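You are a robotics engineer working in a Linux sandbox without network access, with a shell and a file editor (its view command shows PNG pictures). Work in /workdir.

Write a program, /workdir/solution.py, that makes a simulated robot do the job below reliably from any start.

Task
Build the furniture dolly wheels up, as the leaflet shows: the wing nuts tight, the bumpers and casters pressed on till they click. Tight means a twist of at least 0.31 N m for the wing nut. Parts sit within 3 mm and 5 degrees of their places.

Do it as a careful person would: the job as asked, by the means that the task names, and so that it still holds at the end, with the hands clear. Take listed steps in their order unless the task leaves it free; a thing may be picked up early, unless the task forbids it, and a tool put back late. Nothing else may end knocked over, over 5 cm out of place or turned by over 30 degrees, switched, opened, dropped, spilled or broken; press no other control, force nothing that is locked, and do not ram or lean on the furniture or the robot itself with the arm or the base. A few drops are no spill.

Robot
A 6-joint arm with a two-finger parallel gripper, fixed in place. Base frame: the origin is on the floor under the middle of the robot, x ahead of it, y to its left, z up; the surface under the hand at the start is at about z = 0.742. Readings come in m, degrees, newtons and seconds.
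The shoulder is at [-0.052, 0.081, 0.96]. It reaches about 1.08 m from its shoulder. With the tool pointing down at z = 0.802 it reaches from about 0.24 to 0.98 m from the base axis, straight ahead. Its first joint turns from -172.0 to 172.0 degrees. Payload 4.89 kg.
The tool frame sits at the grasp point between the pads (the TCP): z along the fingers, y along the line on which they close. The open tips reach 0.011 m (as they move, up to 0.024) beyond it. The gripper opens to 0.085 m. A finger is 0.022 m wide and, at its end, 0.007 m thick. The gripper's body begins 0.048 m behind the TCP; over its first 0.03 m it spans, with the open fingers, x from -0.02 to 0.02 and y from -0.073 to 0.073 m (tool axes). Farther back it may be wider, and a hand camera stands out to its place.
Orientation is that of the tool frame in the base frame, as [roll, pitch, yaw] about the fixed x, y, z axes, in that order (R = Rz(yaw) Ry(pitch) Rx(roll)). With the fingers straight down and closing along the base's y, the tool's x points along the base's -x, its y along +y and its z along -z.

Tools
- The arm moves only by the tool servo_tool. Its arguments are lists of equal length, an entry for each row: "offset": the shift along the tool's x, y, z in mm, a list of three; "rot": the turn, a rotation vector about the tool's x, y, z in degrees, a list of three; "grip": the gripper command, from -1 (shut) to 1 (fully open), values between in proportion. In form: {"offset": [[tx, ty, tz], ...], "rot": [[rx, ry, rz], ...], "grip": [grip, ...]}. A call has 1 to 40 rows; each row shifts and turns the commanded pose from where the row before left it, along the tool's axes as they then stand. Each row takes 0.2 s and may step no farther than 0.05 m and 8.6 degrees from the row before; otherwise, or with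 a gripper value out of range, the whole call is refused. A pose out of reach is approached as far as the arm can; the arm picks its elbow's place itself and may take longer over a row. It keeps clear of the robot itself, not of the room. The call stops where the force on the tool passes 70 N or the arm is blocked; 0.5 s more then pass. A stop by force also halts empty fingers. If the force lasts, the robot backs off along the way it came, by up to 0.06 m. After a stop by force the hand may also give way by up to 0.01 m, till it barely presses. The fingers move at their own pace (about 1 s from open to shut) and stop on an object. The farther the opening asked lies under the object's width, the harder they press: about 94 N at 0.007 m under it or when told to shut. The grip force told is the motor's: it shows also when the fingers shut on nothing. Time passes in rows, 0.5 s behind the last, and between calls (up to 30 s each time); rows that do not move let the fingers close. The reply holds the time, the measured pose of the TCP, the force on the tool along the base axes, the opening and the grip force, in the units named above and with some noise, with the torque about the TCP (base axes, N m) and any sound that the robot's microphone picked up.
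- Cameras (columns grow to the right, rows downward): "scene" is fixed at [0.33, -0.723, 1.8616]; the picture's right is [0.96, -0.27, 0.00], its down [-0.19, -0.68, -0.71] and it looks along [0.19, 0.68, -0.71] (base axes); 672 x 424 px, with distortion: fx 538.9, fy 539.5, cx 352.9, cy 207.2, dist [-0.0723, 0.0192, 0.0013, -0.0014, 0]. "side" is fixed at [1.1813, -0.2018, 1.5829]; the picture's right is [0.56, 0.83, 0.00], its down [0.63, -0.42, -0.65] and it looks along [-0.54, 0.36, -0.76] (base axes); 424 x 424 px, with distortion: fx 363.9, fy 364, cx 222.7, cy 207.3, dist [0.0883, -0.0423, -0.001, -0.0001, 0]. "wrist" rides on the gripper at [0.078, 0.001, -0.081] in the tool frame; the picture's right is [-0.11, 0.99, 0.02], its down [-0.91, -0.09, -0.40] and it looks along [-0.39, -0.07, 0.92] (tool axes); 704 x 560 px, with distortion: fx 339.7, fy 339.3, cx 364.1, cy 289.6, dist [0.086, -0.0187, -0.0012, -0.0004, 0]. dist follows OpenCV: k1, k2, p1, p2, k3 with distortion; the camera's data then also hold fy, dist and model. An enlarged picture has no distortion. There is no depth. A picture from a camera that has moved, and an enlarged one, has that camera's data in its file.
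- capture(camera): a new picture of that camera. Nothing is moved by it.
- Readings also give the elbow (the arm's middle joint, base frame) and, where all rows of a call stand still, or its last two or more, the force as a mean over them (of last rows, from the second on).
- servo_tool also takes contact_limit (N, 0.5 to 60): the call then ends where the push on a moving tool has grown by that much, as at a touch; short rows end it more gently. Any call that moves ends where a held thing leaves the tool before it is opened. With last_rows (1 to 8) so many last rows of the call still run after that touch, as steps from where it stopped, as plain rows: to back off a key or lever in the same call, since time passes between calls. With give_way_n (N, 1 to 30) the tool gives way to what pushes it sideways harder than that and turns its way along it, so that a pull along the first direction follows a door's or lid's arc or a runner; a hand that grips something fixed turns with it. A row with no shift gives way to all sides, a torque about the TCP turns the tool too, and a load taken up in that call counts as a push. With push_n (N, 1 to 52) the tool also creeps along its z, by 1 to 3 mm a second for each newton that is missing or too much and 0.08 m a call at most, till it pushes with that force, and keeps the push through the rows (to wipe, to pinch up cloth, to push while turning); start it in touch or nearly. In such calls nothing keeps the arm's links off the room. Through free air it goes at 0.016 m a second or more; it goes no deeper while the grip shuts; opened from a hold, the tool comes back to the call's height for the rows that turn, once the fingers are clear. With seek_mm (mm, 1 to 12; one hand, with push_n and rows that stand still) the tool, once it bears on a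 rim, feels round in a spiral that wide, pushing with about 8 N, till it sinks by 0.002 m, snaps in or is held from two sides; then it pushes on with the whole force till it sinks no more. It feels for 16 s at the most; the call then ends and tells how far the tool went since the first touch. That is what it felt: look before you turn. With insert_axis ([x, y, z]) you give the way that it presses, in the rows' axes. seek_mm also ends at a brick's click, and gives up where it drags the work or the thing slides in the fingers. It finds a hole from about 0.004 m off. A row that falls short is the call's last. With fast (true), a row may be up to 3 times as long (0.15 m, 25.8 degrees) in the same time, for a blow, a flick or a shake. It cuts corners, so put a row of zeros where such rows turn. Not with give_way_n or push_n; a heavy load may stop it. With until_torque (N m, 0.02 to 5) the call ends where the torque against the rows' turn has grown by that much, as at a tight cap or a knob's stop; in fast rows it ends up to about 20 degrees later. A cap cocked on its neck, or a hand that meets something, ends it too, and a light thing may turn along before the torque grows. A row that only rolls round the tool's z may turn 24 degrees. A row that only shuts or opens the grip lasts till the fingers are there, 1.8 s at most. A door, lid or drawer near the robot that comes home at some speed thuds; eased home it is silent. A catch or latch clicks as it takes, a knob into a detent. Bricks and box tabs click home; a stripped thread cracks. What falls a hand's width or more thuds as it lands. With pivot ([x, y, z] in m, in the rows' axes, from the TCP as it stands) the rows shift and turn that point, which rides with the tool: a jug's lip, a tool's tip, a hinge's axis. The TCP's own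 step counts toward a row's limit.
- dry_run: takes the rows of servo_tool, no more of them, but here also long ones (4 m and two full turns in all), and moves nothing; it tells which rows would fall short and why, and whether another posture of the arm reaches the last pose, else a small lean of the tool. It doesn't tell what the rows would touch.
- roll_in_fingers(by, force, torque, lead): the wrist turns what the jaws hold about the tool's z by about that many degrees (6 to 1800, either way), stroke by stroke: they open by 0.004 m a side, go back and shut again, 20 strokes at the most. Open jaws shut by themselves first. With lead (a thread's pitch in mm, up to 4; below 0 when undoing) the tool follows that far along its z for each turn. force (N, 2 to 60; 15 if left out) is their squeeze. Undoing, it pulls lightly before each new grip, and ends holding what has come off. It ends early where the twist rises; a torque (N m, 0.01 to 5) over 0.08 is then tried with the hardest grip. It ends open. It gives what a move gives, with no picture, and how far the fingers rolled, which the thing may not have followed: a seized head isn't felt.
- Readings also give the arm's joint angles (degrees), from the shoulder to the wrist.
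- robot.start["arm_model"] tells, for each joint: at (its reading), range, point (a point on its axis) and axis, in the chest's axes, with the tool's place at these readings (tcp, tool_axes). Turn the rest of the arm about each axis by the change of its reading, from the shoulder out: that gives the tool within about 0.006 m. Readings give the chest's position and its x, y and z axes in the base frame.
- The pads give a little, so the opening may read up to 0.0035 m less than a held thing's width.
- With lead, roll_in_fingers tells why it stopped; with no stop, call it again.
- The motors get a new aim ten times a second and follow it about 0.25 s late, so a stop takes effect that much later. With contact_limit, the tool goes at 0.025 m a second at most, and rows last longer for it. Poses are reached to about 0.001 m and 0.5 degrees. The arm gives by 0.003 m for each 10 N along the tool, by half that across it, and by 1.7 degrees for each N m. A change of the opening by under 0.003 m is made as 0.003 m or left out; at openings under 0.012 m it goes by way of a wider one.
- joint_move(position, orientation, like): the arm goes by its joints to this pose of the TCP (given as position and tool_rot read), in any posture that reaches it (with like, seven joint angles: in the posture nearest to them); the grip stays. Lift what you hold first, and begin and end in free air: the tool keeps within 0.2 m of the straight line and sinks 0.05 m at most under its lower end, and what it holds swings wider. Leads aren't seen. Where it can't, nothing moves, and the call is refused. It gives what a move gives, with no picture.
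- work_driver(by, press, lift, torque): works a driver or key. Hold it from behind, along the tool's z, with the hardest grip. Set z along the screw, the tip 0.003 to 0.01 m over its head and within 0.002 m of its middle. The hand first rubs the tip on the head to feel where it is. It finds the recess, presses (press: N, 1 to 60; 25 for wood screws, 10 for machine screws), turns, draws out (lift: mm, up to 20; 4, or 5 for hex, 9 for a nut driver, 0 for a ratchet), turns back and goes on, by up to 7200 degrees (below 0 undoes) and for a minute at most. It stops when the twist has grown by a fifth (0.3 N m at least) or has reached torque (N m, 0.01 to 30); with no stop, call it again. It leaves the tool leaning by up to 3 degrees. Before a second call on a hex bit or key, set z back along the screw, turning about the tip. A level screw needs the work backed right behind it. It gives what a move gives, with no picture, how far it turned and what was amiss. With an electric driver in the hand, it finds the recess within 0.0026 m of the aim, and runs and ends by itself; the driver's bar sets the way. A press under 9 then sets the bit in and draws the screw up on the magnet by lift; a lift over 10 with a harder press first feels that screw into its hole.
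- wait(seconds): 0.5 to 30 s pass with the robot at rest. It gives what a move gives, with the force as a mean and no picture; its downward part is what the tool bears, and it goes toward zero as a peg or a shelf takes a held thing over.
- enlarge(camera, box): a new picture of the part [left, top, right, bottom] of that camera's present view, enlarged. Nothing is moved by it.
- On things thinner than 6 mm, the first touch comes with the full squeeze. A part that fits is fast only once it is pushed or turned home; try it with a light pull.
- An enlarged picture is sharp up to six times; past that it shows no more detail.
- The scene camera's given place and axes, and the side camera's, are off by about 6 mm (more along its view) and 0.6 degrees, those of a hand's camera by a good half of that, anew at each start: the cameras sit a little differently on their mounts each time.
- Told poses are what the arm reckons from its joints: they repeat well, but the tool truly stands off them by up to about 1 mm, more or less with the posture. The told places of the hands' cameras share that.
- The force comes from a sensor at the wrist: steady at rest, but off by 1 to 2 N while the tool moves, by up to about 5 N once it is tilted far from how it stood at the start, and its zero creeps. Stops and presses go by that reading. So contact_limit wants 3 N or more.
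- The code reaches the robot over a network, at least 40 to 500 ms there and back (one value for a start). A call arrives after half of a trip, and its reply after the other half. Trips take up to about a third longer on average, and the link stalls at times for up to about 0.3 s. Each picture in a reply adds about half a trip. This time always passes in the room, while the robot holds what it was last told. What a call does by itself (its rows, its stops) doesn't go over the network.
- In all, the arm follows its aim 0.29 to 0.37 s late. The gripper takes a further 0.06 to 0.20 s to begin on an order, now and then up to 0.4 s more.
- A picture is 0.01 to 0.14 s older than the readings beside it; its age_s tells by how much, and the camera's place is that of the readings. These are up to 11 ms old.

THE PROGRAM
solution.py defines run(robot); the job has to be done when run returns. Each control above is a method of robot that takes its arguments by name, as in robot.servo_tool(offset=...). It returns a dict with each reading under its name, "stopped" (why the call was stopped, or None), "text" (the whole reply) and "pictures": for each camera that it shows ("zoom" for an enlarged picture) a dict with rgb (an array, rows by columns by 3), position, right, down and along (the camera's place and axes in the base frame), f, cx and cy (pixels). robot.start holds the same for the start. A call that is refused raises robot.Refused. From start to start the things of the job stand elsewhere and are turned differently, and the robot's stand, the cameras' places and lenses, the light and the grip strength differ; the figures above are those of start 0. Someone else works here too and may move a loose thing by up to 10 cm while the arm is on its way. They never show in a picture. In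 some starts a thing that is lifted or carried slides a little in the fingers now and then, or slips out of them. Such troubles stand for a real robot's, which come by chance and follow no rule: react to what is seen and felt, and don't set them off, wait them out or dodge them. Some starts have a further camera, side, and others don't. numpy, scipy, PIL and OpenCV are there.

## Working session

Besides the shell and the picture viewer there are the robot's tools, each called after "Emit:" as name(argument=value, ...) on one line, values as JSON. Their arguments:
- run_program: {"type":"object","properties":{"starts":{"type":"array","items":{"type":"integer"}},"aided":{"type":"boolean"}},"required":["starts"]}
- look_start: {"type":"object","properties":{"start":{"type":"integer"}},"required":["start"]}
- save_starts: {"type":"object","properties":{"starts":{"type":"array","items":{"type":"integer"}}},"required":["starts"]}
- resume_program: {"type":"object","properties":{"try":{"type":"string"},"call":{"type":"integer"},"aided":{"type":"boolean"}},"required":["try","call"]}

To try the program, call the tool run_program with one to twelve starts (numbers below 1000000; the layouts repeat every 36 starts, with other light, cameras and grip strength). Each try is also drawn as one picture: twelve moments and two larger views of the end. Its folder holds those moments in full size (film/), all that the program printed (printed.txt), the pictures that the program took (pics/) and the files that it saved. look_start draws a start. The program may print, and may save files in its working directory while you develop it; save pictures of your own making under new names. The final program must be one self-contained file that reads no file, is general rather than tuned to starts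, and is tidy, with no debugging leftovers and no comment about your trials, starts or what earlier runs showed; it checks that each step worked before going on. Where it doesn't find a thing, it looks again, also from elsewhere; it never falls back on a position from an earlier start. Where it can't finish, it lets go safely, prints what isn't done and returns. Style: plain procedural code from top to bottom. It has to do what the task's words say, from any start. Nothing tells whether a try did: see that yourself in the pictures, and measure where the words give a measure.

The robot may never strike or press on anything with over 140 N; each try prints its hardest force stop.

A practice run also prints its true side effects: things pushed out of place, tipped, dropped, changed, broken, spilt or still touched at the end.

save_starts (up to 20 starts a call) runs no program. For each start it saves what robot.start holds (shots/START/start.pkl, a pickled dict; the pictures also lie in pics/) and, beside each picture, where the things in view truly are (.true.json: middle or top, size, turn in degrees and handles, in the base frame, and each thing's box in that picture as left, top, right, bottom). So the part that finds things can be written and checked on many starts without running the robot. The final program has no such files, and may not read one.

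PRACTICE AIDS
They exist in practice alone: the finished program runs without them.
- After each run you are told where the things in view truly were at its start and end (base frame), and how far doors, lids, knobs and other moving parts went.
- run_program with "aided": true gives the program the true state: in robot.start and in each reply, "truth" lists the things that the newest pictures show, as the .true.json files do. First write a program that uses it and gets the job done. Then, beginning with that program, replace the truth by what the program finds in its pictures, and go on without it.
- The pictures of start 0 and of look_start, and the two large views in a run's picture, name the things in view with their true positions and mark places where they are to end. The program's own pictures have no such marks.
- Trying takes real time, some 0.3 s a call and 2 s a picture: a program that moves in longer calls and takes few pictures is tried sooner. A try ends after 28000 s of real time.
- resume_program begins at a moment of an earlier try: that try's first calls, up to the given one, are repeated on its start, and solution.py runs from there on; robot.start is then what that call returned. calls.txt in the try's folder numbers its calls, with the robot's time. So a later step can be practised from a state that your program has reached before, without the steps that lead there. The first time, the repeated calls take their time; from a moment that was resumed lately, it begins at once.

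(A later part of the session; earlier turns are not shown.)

Emit:
run_program(starts=[66,103,102,138,72,73,74,75,76,77,81,82])

```text
start 66: the program ran to its end; ended at 2090 s after 1012 calls; force stops 0; side effects: none; picture: runs/060_start66/film.png
truly, at the start (base frame, m): caster batten middle [0.033, 0.65, 0.761], turned 55.0 degrees; caster batten middle [0.022, 0.777, 0.761], turned 46.0 degrees; washer middle [0.456, 0.227, 0.769], turned -12.0 degrees; washer middle [0.495, 0.299, 0.769], turned -24.0 degrees; washer middle [0.536, 0.37, 0.769], turned -51.0 degrees; washer middle [0.577, 0.446, 0.769], turned 148.0 degrees; corner bumper middle [-0.271, 0.731, 0.755], turned -175.0 degrees; wing nut middle [0.647, 0.201, 0.759], turned -77.0 degrees; caster middle [0.292, 0.272, 0.763], turned -108.0 degrees; corner bumper middle [-0.07, 0.792, 0.755], turned -122.0 degrees; wing nut middle [0.578, 0.28, 0.767], turned 112.0 degrees; caster middle [0.486, 0.591, 0.763], turned 83.0 degrees; corner bumper middle [0.107, 0.961, 0.755], turned -66.0 degrees; wing nut middle [0.607, 0.105, 0.759], turned 97.0 degrees; caster middle [0.596, 0.66, 0.763], turned 122.0 degrees; corner bumper middle [0.002, 0.874, 0.755], turned -86.0 degrees
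truly, at the end (base frame, m): caster batten middle [0.269, 0.576, 0.779], turned -32.0 degrees; caster batten middle [0.2, 0.468, 0.779], turned -32.0 degrees; washer middle [0.228, 0.602, 0.792], turned 39.0 degrees; washer middle [0.159, 0.494, 0.792], turned 26.0 degrees; washer middle [0.311, 0.55, 0.792], turned -31.0 degrees; washer middle [0.243, 0.441, 0.792], turned 158.0 degrees; corner bumper middle [0.45, 0.522, 0.774], turned 82.0 degrees; wing nut middle [0.311, 0.55, 0.804], turned 159.0 degrees; caster middle [0.384, 0.504, 0.807], turned -32.0 degrees; corner bumper middle [0.328, 0.328, 0.774], turned 173.0 degrees; wing nut middle [0.159, 0.494, 0.804], turned 9.0 degrees; caster middle [0.316, 0.396, 0.807], turned -32.0 degrees; corner bumper middle [0.02, 0.521, 0.774], turned -57.0 degrees; wing nut middle [0.227, 0.603, 0.804], turned -6.0 degrees; caster middle [0.091, 0.536, 0.807], turned -32.0 degrees; corner bumper middle [0.142, 0.716, 0.774], turned -61.0 degrees
1012 2 The dolly is built.

start 103: the program ran to its end; ended at 2390 s after 1273 calls; force stops 0; side effects: none; picture: runs/060_start103/film.png
truly, at the start (base frame, m): caster batten middle [0.507, 0.521, 0.745], turned 26.0 degrees; caster batten middle [0.457, 0.603, 0.745], turned 18.0 degrees; washer middle [0.734, -0.016, 0.753], turned -56.0 degrees; washer middle [0.801, 0.024, 0.753], turned -50.0 degrees; washer middle [0.866, 0.063, 0.753], turned -67.0 degrees; washer middle [0.933, 0.103, 0.753], turned 137.0 degrees; corner bumper middle [0.517, 0.772, 0.74], turned 56.0 degrees; wing nut middle [0.789, -0.156, 0.743], turned -146.0 degrees; caster middle [0.518, 0.269, 0.748], turned 152.0 degrees; corner bumper middle [0.387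, 0.697, 0.74], turned 77.0 degrees; wing nut middle [0.886, -0.091, 0.743], turned 156.0 degrees; caster middle [0.859, 0.358, 0.748], turned 77.0 degrees; corner bumper middle [0.266, 0.737, 0.74], turned -26.0 degrees; wing nut middle [0.922, 0.27, 0.743], turned 21.0 degrees; caster middle [0.615, 0.08, 0.748], turned -60.0 degrees; corner bumper middle [0.728, 0.785, 0.74], turned -127.0 degrees
truly, at the end (base frame, m): caster batten middle [0.725, 0.361, 0.763], turned -60.0 degrees; caster batten middle [0.62, 0.301, 0.763], turned -60.0 degrees; washer middle [0.701, 0.401, 0.774], turned -17.0 degrees; washer middle [0.597, 0.34, 0.774], turned -2.0 degrees; washer middle [0.748, 0.32, 0.774], turned -57.0 degrees; washer middle [0.644, 0.26, 0.774], turned 146.0 degrees; corner bumper middle [0.681, 0.533, 0.758], turned 47.0 degrees; wing nut middle [0.702, 0.401, 0.786], turned 26.0 degrees; caster middle [0.683, 0.19, 0.789], turned -60.0 degrees; corner bumper middle [0.664, 0.128, 0.758], turned 16.0 degrees; wing nut middle [0.597, 0.341, 0.786], turned 20.0 degrees; caster middle [0.664, 0.466, 0.789], turned -60.0 degrees; corner bumper middle [0.852, 0.236, 0.758], turned -69.0 degrees; wing nut middle [0.748, 0.32, 0.786], turned -166.0 degrees; caster middle [0.789, 0.25, 0.789], turned -60.0 degrees; corner bumper middle [0.494, 0.425, 0.758], turned -136.0 degrees
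1273 5 The dolly is built.

start 102: the program ran to its end; ended at 1993 s after 990 calls; force stops 0; side effects: none; picture: runs/060_start102/film.png
truly, at the start (base frame, m): caster batten middle [0.033, 0.65, 0.761], turned 55.0 degrees; caster batten middle [0.022, 0.777, 0.761], turned 46.0 degrees; washer middle [0.456, 0.227, 0.769], turned -12.0 degrees; washer middle [0.495, 0.299, 0.769], turned -24.0 degrees; washer middle [0.536, 0.37, 0.769], turned -51.0 degrees; washer middle [0.577, 0.446, 0.769], turned 148.0 degrees; corner bumper middle [-0.271, 0.731, 0.755], turned -175.0 degrees; wing nut middle [0.647, 0.201, 0.759], turned -77.0 degrees; caster middle [0.291, 0.272, 0.763], turned -108.0 degrees; corner bumper middle [-0.07, 0.792, 0.755], turned -122.0 degrees; wing nut middle [0.578, 0.28, 0.767], turned 112.0 degrees; caster middle [0.485, 0.59, 0.764], turned 83.0 degrees; corner bumper middle [0.107, 0.961, 0.755], turned -66.0 degrees; wing nut middle [0.607, 0.105, 0.759], turned 97.0 degrees; caster middle [0.596, 0.661, 0.763], turned 122.0 degrees; corner bumper middle [0.002, 0.874, 0.755], turned -86.0 degrees
truly, at the end (base frame, m): caster batten middle [0.27, 0.577, 0.779], turned -32.0 degrees; caster batten middle [0.202, 0.467, 0.779], turned -32.0 degrees; washer middle [0.229, 0.603, 0.792], turned 38.0 degrees; washer middle [0.16, 0.494, 0.792], turned 24.0 degrees; washer middle [0.313, 0.55, 0.792], turned -32.0 degrees; washer middle [0.244, 0.441, 0.792], turned 160.0 degrees; corner bumper middle [0.451, 0.522, 0.774], turned 82.0 degrees; wing nut middle [0.312, 0.55, 0.804], turned 162.0 degrees; caster middle [0.385, 0.504, 0.807], turned -32.0 degrees; corner bumper middle [0.329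, 0.328, 0.774], turned 175.0 degrees; wing nut middle [0.16, 0.494, 0.804], turned 2.0 degrees; caster middle [0.317, 0.395, 0.807], turned -32.0 degrees; corner bumper middle [0.021, 0.522, 0.774], turned -79.0 degrees; wing nut middle [0.228, 0.603, 0.804], turned -5.0 degrees; caster middle [0.093, 0.536, 0.807], turned -32.0 degrees; corner bumper middle [0.143, 0.716, 0.774], turned -59.0 degrees
990 1 The dolly is built.

start 138: the program ran to its end; ended at 3467 s after 1598 calls; force stops 0; side effects: none; picture: runs/060_start138/film.png
truly, at the start (base frame, m): caster batten middle [0.033, 0.65, 0.761], turned 55.0 degrees; caster batten middle [0.022, 0.777, 0.761], turned 46.0 degrees; washer middle [0.456, 0.227, 0.769], turned -12.0 degrees; washer middle [0.495, 0.299, 0.769], turned -24.0 degrees; washer middle [0.536, 0.37, 0.769], turned -51.0 degrees; washer middle [0.577, 0.445, 0.769], turned 148.0 degrees; corner bumper middle [-0.271, 0.731, 0.755], turned -175.0 degrees; wing nut middle [0.647, 0.201, 0.759], turned -77.0 degrees; caster middle [0.292, 0.272, 0.763], turned -108.0 degrees; corner bumper middle [-0.07, 0.792, 0.755], turned -122.0 degrees; wing nut middle [0.578, 0.28, 0.767], turned 112.0 degrees; caster middle [0.495, 0.578, 0.763], turned 93.0 degrees; corner bumper middle [0.107, 0.961, 0.755], turned -66.0 degrees; wing nut middle [0.607, 0.105, 0.759], turned 97.0 degrees; caster middle [0.61, 0.638, 0.763], turned 120.0 degrees; corner bumper middle [0.002, 0.874, 0.755], turned -86.0 degrees
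truly, at the end (base frame, m): caster batten middle [0.27, 0.577, 0.779], turned -32.0 degrees; caster batten middle [0.201, 0.467, 0.779], turned -32.0 degrees; washer middle [0.228, 0.601, 0.792], turned 38.0 degrees; washer middle [0.16, 0.494, 0.792], turned 24.0 degrees; washer middle [0.312, 0.549, 0.792], turned -33.0 degrees; washer middle [0.244, 0.441, 0.792], turned 161.0 degrees; corner bumper middle [0.451, 0.522, 0.774], turned 84.0 degrees; wing nut middle [0.312, 0.55, 0.804], turned 162.0 degrees; caster middle [0.292, 0.272, 0.763], turned -108.0 degrees; corner bumper middle [0.329, 0.328, 0.774], turned 178.0 degrees; wing nut middle [0.16, 0.493, 0.804], turned 3.0 degrees; caster middle [0.385, 0.505, 0.807], turned -32.0 degrees; corner bumper middle [0.02, 0.521, 0.774], turned -77.0 degrees; wing nut middle [0.228, 0.602, 0.804], turned -5.0 degrees; caster middle [0.316, 0.395, 0.807], turned -32.0 degrees; corner bumper middle [0.142, 0.715, 0.774], turned -58.0 degrees
1596 0 No caster is found that the hand can take.
1598 0 Not done: 1 x caster.

start 72: the program ran to its end; ended at 1258 s after 763 calls; force stops 0; side effects: none; picture: runs/060_start72/film.png
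truly, at the start (base frame, m): caster batten middle [0.403, 0.501, 0.755], turned 30.0 degrees; caster batten middle [0.353, 0.588, 0.755], turned 35.0 degrees; washer middle [0.632, -0.079, 0.764], turned -31.0 degrees; washer middle [0.695, -0.026, 0.764], turned 135.0 degrees; washer middle [0.761, 0.028, 0.764], turned 120.0 degrees; washer middle [0.822, 0.08, 0.764], turned -45.0 degrees; corner bumper middle [0.243, 0.635, 0.75], turned 12.0 degrees; wing nut middle [0.701, -0.192, 0.753], turned 83.0 degrees; caster middle [0.583, -0.02, 0.781], turned -50.0 degrees; corner bumper middle [0.379, 0.713, 0.75], turned -139.0 degrees; wing nut middle [0.962, -0.05, 0.753], turned -158.0 degrees; caster middle [0.423, 0.165, 0.758], turned -37.0 degrees; corner bumper middle [0.596, 0.783, 0.75], turned 166.0 degrees; wing nut middle [0.856, -0.152, 0.753], turned 111.0 degrees; caster middle [0.711, 0.086, 0.781], turned -50.0 degrees; corner bumper middle [0.698, 0.479, 0.75], turned 132.0 degrees
truly, at the end (base frame, m): caster batten middle [0.614, 0.334, 0.774], turned -56.0 degrees; caster batten middle [0.508, 0.262, 0.774], turned -56.0 degrees; washer middle [0.587, 0.376, 0.786], turned 7.0 degrees; washer middle [0.48, 0.303, 0.786], turned -179.0 degrees; washer middle [0.642, 0.293, 0.786], turned 155.0 degrees; washer middle [0.536, 0.221, 0.786], turned -9.0 degrees; corner bumper middle [0.759, 0.211, 0.769], turned -75.0 degrees; wing nut middle [0.587, 0.375, 0.799], turned 26.0 degrees; caster middle [0.691, 0.221, 0.802], turned -56.0 degrees; corner bumper middle [0.568, 0.082, 0.769], turned 156.0 degrees; wing nut middle [0.536, 0.221, 0.799], turned 60.0 degrees; caster middle [0.435, 0.368, 0.802], turned -55.0 degrees; corner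 bumper middle [0.364, 0.385, 0.769], turned 160.0 degrees; wing nut middle [0.642, 0.293, 0.799], turned 66.0 degrees; caster middle [0.584, 0.149, 0.802], turned -56.0 degrees; corner bumper middle [0.554, 0.514, 0.769], turned 137.0 degrees
763 1 The dolly is built.

start 73: the program ran to its end; ended at 1383 s after 901 calls; force stops 0; side effects: none; picture: runs/060_start73/film.png
truly, at the start (base frame, m): caster batten middle [0.406, 0.547, 0.76], turned 17.0 degrees; caster batten middle [0.341, 0.628, 0.76], turned 15.0 degrees; washer middle [0.622, -0.048, 0.768], turned 107.0 degrees; washer middle [0.695, -0.008, 0.768], turned -59.0 degrees; washer middle [0.765, 0.031, 0.768], turned -71.0 degrees; washer middle [0.836, 0.067, 0.768], turned -73.0 degrees; corner bumper middle [0.328, 0.391, 0.755], turned -149.0 degrees; wing nut middle [0.901, -0.067, 0.758], turned -55.0 degrees; caster middle [0.586, 0.018, 0.785], turned -62.0 degrees; corner bumper middle [0.576, 0.846, 0.755], turned -175.0 degrees; wing nut middle [0.996, 0.088, 0.758], turned -73.0 degrees; caster middle [0.658, 0.057, 0.785], turned -62.0 degrees; corner bumper middle [0.503, 0.743, 0.755], turned -90.0 degrees; wing nut middle [0.719, -0.172, 0.758], turned 89.0 degrees; caster middle [0.501, 0.088, 0.762], turned 18.0 degrees; corner bumper middle [0.361, 0.808, 0.755], turned -106.0 degrees
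truly, at the end (base frame, m): caster batten middle [0.627, 0.356, 0.778], turned -60.0 degrees; caster batten middle [0.518, 0.292, 0.778], turned -60.0 degrees; washer middle [0.602, 0.398, 0.79], turned 160.0 degrees; washer middle [0.493, 0.335, 0.79], turned -5.0 degrees; washer middle [0.651, 0.314, 0.79], turned -49.0 degrees; washer middle [0.543, 0.25, 0.79], turned -59.0 degrees; corner bumper middle [0.76, 0.226, 0.773], turned 173.0 degrees; wing nut middle [0.493, 0.334, 0.802], turned -140.0 degrees; caster middle [0.695, 0.241, 0.806], turned -60.0 degrees; corner bumper middle [0.385, 0.422, 0.773], turned 176.0 degrees; wing nut middle [0.543, 0.25, 0.802], turned 26.0 degrees; caster middle [0.585, 0.177, 0.806], turned -59.0 degrees; corner bumper middle [0.58, 0.535, 0.773], turned -98.0 degrees; wing nut middle [0.602, 0.398, 0.802], turned 40.0 degrees; caster middle [0.563, 0.466, 0.806], turned -59.0 degrees; corner bumper middle [0.565, 0.112, 0.773], turned -165.0 degrees
901 0 The dolly is built.

start 74: the program ran to its end; ended at 1347 s after 867 calls; force stops 0; side effects: none; picture: runs/060_start74/film.png
truly, at the start (base frame, m): caster batten middle [0.351, 0.624, 0.75], turned 48.0 degrees; caster batten middle [0.312, 0.688, 0.75], turned 45.0 degrees; washer middle [0.71, 0.094, 0.758], turned -46.0 degrees; washer middle [0.772, 0.156, 0.758], turned 128.0 degrees; washer middle [0.831, 0.217, 0.758], turned -45.0 degrees; washer middle [0.893, 0.277, 0.758], turned 117.0 degrees; corner bumper middle [0.224, 0.829, 0.744], turned -152.0 degrees; wing nut middle [0.823, 0.162, 0.756], turned -58.0 degrees; caster middle [0.653, 0.15, 0.777], turned -45.0 degrees; corner bumper middle [0.148, 0.667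, 0.744], turned -22.0 degrees; wing nut middle [0.992, 0.315, 0.748], turned -67.0 degrees; caster middle [0.714, 0.211, 0.777], turned -45.0 degrees; corner bumper middle [0.511, 0.829, 0.744], turned 133.0 degrees; wing nut middle [0.902, 0.045, 0.748], turned -116.0 degrees; caster middle [0.916, 0.424, 0.753], turned -124.0 degrees; corner bumper middle [0.426, 0.877, 0.744], turned 69.0 degrees
truly, at the end (base frame, m): caster batten middle [0.608, 0.493, 0.769], turned -44.0 degrees; caster batten middle [0.515, 0.397, 0.769], turned -44.0 degrees; washer middle [0.572, 0.529, 0.782], turned 16.0 degrees; washer middle [0.477, 0.433, 0.782], turned 159.0 degrees; washer middle [0.646, 0.456, 0.782], turned -15.0 degrees; washer middle [0.552, 0.36, 0.782], turned 155.0 degrees; corner bumper middle [0.614, 0.226, 0.764], turned 123.0 degrees; wing nut middle [0.478, 0.433, 0.795], turned -93.0 degrees; caster middle [0.71, 0.394, 0.798], turned -45.0 degrees; corner bumper middle [0.782, 0.398, 0.764], turned -87.0 degrees; wing nut middle [0.552, 0.361, 0.795], turned 73.0 degrees; caster middle [0.617, 0.298, 0.798], turned -45.0 degrees; corner bumper middle [0.509, 0.664, 0.764], turned 179.0 degrees; wing nut middle [0.646, 0.457, 0.795], turned 75.0 degrees; caster middle [0.419, 0.491, 0.798], turned -44.0 degrees; corner bumper middle [0.342, 0.492, 0.764], turned 53.0 degrees
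867 1 The dolly is built.

start 75: the program ran to its end; ended at 1971 s after 1024 calls; force stops 0; side effects: none; picture: runs/060_start75/film.png
truly, at the start (base frame, m): caster batten middle [0.337, 0.641, 0.752], turned 40.0 degrees; caster batten middle [0.287, 0.766, 0.752], turned 36.0 degrees; washer middle [0.672, 0.125, 0.761], turned -58.0 degrees; washer middle [0.734, 0.182, 0.761], turned 131.0 degrees; washer middle [0.797, 0.239, 0.761], turned 130.0 degrees; washer middle [0.86, 0.296, 0.761], turned -32.0 degrees; corner bumper middle [0.291, 0.48, 0.747], turned -133.0 degrees; wing nut middle [0.852, 0.038, 0.75], turned 44.0 degrees; caster middle [0.382, 0.356, 0.755], turned -163.0 degrees; corner bumper middle [0.12, 0.784, 0.747], turned -177.0 degrees; wing nut middle [0.761, 0.013, 0.75], turned -69.0 degrees; caster middle [1.002, 0.21, 0.755], turned 79.0 degrees; corner bumper middle [0.471, 0.795, 0.747], turned -70.0 degrees; wing nut middle [0.524, 0.22, 0.75], turned 108.0 degrees; caster middle [0.785, 0.509, 0.755], turned 11.0 degrees; corner bumper middle [0.157, 0.873, 0.747], turned -32.0 degrees
truly, at the end (base frame, m): caster batten middle [0.58, 0.525, 0.771], turned -47.0 degrees; caster batten middle [0.484, 0.435, 0.771], turned -47.0 degrees; washer middle [0.545, 0.562, 0.784], turned -21.0 degrees; washer middle [0.449, 0.472, 0.784], turned 172.0 degrees; washer middle [0.614, 0.488, 0.784], turned 146.0 degrees; washer middle [0.519, 0.398, 0.784], turned -12.0 degrees; corner bumper middle [0.745, 0.424, 0.766], turned -160.0 degrees; wing nut middle [0.614, 0.488, 0.797], turned 69.0 degrees; caster middle [0.675, 0.423, 0.8], turned -47.0 degrees; corner bumper middle [0.572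, 0.264, 0.766], turned 124.0 degrees; wing nut middle [0.449, 0.473, 0.797], turned 69.0 degrees; caster middle [0.394, 0.531, 0.8], turned -47.0 degrees; corner bumper middle [0.318, 0.537, 0.766], turned -76.0 degrees; wing nut middle [0.545, 0.562, 0.797], turned -96.0 degrees; caster middle [0.579, 0.333, 0.8], turned -47.0 degrees; corner bumper middle [0.491, 0.697, 0.766], turned -9.0 degrees
1024 1 The dolly is built.

start 76: the program ran to its end; ended at 1299 s after 857 calls; force stops 0; side effects: none; picture: runs/060_start76/film.png
truly, at the start (base frame, m): caster batten middle [0.473, 0.587, 0.751], turned -148.0 degrees; caster batten middle [0.358, 0.617, 0.751], turned 22.0 degrees; washer middle [0.659, -0.036, 0.759], turned -57.0 degrees; washer middle [0.727, 0.008, 0.759], turned -57.0 degrees; washer middle [0.794, 0.051, 0.759], turned -57.0 degrees; washer middle [0.861, 0.095, 0.759], turned -57.0 degrees; corner bumper middle [0.278, 0.707, 0.746], turned 134.0 degrees; wing nut middle [0.653, -0.132, 0.749], turned -163.0 degrees; caster middle [0.855, -0.112, 0.754], turned -24.0 degrees; corner bumper middle [0.642, 0.761, 0.746], turned 124.0 degrees; wing nut middle [0.892, 0.046, 0.757], turned -105.0 degrees; caster middle [0.952, -0.06, 0.754], turned -30.0 degrees; corner bumper middle [0.164, 0.663, 0.746], turned -134.0 degrees; wing nut middle [0.712, -0.175, 0.749], turned -176.0 degrees; caster middle [0.908, 0.23, 0.754], turned -40.0 degrees; corner bumper middle [0.522, 0.786, 0.746], turned 81.0 degrees
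truly, at the end (base frame, m): caster batten middle [0.527, 0.292, 0.769], turned 123.0 degrees; caster batten middle [0.632, 0.36, 0.769], turned -57.0 degrees; washer middle [0.606, 0.4, 0.781], turned -18.0 degrees; washer middle [0.501, 0.332, 0.781], turned -27.0 degrees; washer middle [0.658, 0.319, 0.781], turned -27.0 degrees; washer middle [0.554, 0.251, 0.781], turned -50.0 degrees; corner bumper middle [0.583, 0.117, 0.764], turned 66.0 degrees; wing nut middle [0.606, 0.4, 0.793], turned 117.0 degrees; caster middle [0.599, 0.181, 0.797], turned -57.0 degrees; corner bumper middle [0.39, 0.413, 0.764], turned 116.0 degrees; wing nut middle [0.554, 0.251, 0.793], turned 103.0 degrees; caster middle [0.459, 0.397, 0.797], turned -57.0 degrees; corner bumper middle [0.77, 0.238, 0.764], turned 160.0 degrees; wing nut middle [0.501, 0.332, 0.793], turned 116.0 degrees; caster middle [0.564, 0.465, 0.797], turned -57.0 degrees; corner bumper middle [0.577, 0.535, 0.764], turned 74.0 degrees
857 1 The dolly is built.

start 77: the program ran to its end; ended at 1626 s after 876 calls; force stops 0; side effects: none; picture: runs/060_start77/film.png
truly, at the start (base frame, m): caster batten middle [0.319, 0.651, 0.747], turned 39.0 degrees; caster batten middle [0.239, 0.707, 0.747], turned 45.0 degrees; washer middle [0.544, 0.059, 0.755], turned 140.0 degrees; washer middle [0.607, 0.114, 0.755], turned -73.0 degrees; washer middle [0.668, 0.166, 0.755], turned 116.0 degrees; washer middle [0.731, 0.219, 0.755], turned 133.0 degrees; corner bumper middle [0.404, 0.886, 0.741], turned -111.0 degrees; wing nut middle [0.777, 0.073, 0.744], turned 6.0 degrees; caster middle [0.707, -0.013, 0.749], turned 41.0 degrees; corner bumper middle [0.196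, 0.486, 0.741], turned -163.0 degrees; wing nut middle [0.581, -0.006, 0.753], turned -34.0 degrees; caster middle [0.557, 0.17, 0.772], turned -55.0 degrees; corner bumper middle [0.319, 0.869, 0.741], turned -38.0 degrees; wing nut middle [0.681, -0.09, 0.744], turned -51.0 degrees; caster middle [0.421, 0.189, 0.749], turned -161.0 degrees; corner bumper middle [0.245, 0.894, 0.741], turned 33.0 degrees
truly, at the end (base frame, m): caster batten middle [0.506, 0.464, 0.765], turned -55.0 degrees; caster batten middle [0.402, 0.391, 0.765], turned -55.0 degrees; washer middle [0.477, 0.504, 0.777], turned -175.0 degrees; washer middle [0.373, 0.43, 0.777], turned -27.0 degrees; washer middle [0.534, 0.424, 0.777], turned 149.0 degrees; washer middle [0.43, 0.35, 0.777], turned 145.0 degrees; corner bumper middle [0.257, 0.508, 0.76], turned -116.0 degrees; wing nut middle [0.534, 0.423, 0.789], turned -81.0 degrees; caster middle [0.48, 0.281, 0.793], turned -54.0 degrees; corner bumper middle [0.651, 0.346, 0.76], turned 122.0 degrees; wing nut middle [0.477, 0.504, 0.79], turned -67.0 degrees; caster middle [0.584, 0.354, 0.793], turned -55.0 degrees; corner bumper middle [0.465, 0.214, 0.76], turned -81.0 degrees; wing nut middle [0.373, 0.43, 0.789], turned -74.0 degrees; caster middle [0.432, 0.569, 0.793], turned -54.0 degrees; corner bumper middle [0.442, 0.64, 0.76], turned 11.0 degrees
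876 0 The dolly is built.

start 81: the program ran to its end; ended at 3900 s after 1385 calls; force stops 0; side effects: none; picture: runs/060_start81/film.png
truly, at the start (base frame, m): caster batten middle [0.409, 0.648, 0.761], turned 36.0 degrees; caster batten middle [0.394, 0.783, 0.761], turned -142.0 degrees; washer middle [0.7, 0.132, 0.769], turned 119.0 degrees; washer middle [0.766, 0.18, 0.769], turned 113.0 degrees; washer middle [0.832, 0.226, 0.769], turned 113.0 degrees; washer middle [0.9, 0.275, 0.769], turned -70.0 degrees; corner bumper middle [0.167, 0.79, 0.755], turned -84.0 degrees; wing nut middle [0.776, -0.046, 0.758], turned -13.0 degrees; caster middle [0.446, 0.373, 0.763], turned 53.0 degrees; corner bumper middle [0.23, 0.673, 0.755], turned 168.0 degrees; wing nut middle [0.846, 0.024, 0.758], turned -50.0 degrees; caster middle [0.954, 0.114, 0.763], turned -36.0 degrees; corner bumper middle [0.328, 0.832, 0.755], turned 87.0 degrees; wing nut middle [1.043, 0.366, 0.758], turned 112.0 degrees; caster middle [0.945, 0.376, 0.763], turned 12.0 degrees; corner bumper middle [0.57, 0.79, 0.755], turned 13.0 degrees
truly, at the end (base frame, m): 
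1383 7 Giving up: too many attempts with the batten
1385 7 Not done: 1 x batten, 4 x washer, 4 x nut, 4

start 82: the program ran to its end; ended at 1448 s after 968 calls; force stops 0; side effects: none; picture: runs/060_start82/film.png
truly, at the start (base frame, m): caster batten middle [0.335, 0.659, 0.753], turned 38.0 degrees; caster batten middle [0.274, 0.726, 0.753], turned 50.0 degrees; washer middle [0.583, 0.121, 0.761], turned -55.0 degrees; washer middle [0.648, 0.169, 0.761], turned 128.0 degrees; washer middle [0.715, 0.214, 0.761], turned 112.0 degrees; washer middle [0.78, 0.261, 0.761], turned -42.0 degrees; corner bumper middle [0.143, 0.853, 0.748], turned 127.0 degrees; wing nut middle [0.726, -0.032, 0.751], turned 77.0 degrees; caster middle [0.54, 0.183, 0.778], turned -55.0 degrees; corner bumper middle [0.43, 0.908, 0.748], turned -142.0 degrees; wing nut middle [0.892, 0.133, 0.751], turned -114.0 degrees; caster middle [0.776, 0.034, 0.755], turned 55.0 degrees; corner bumper middle [0.171, 0.773, 0.748], turned -63.0 degrees; wing nut middle [0.739, 0.45, 0.751], turned -2.0 degrees; caster middle [0.451, 0.189, 0.755], turned 131.0 degrees; corner bumper middle [0.237, 0.87, 0.748], turned -161.0 degrees
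truly, at the end (base frame, m): caster batten middle [0.544, 0.503, 0.771], turned -53.0 degrees; caster batten middle [0.444, 0.427, 0.771], turned -53.0 degrees; washer middle [0.513, 0.541, 0.783], turned 13.0 degrees; washer middle [0.415, 0.466, 0.783], turned 156.0 degrees; washer middle [0.573, 0.464, 0.783], turned 137.0 degrees; washer middle [0.474, 0.389, 0.783], turned -22.0 degrees; corner bumper middle [0.513, 0.256, 0.766], turned 35.0 degrees; wing nut middle [0.514, 0.541, 0.795], turned 132.0 degrees; caster middle [0.624, 0.398, 0.798], turned -53.0 degrees; corner bumper middle [0.297, 0.538, 0.766], turned -146.0 degrees; wing nut middle [0.573, 0.464, 0.795], turned 121.0 degrees; caster middle [0.524, 0.321, 0.798], turned -53.0 degrees; corner bumper middle [0.69, 0.392, 0.766], turned -120.0 degrees; wing nut middle [0.415, 0.465, 0.795], turned -44.0 degrees; caster middle [0.468, 0.603, 0.798], turned -53.0 degrees; corner bumper middle [0.475, 0.673, 0.766], turned 176.0 degrees
968 3 The dolly is built.
```

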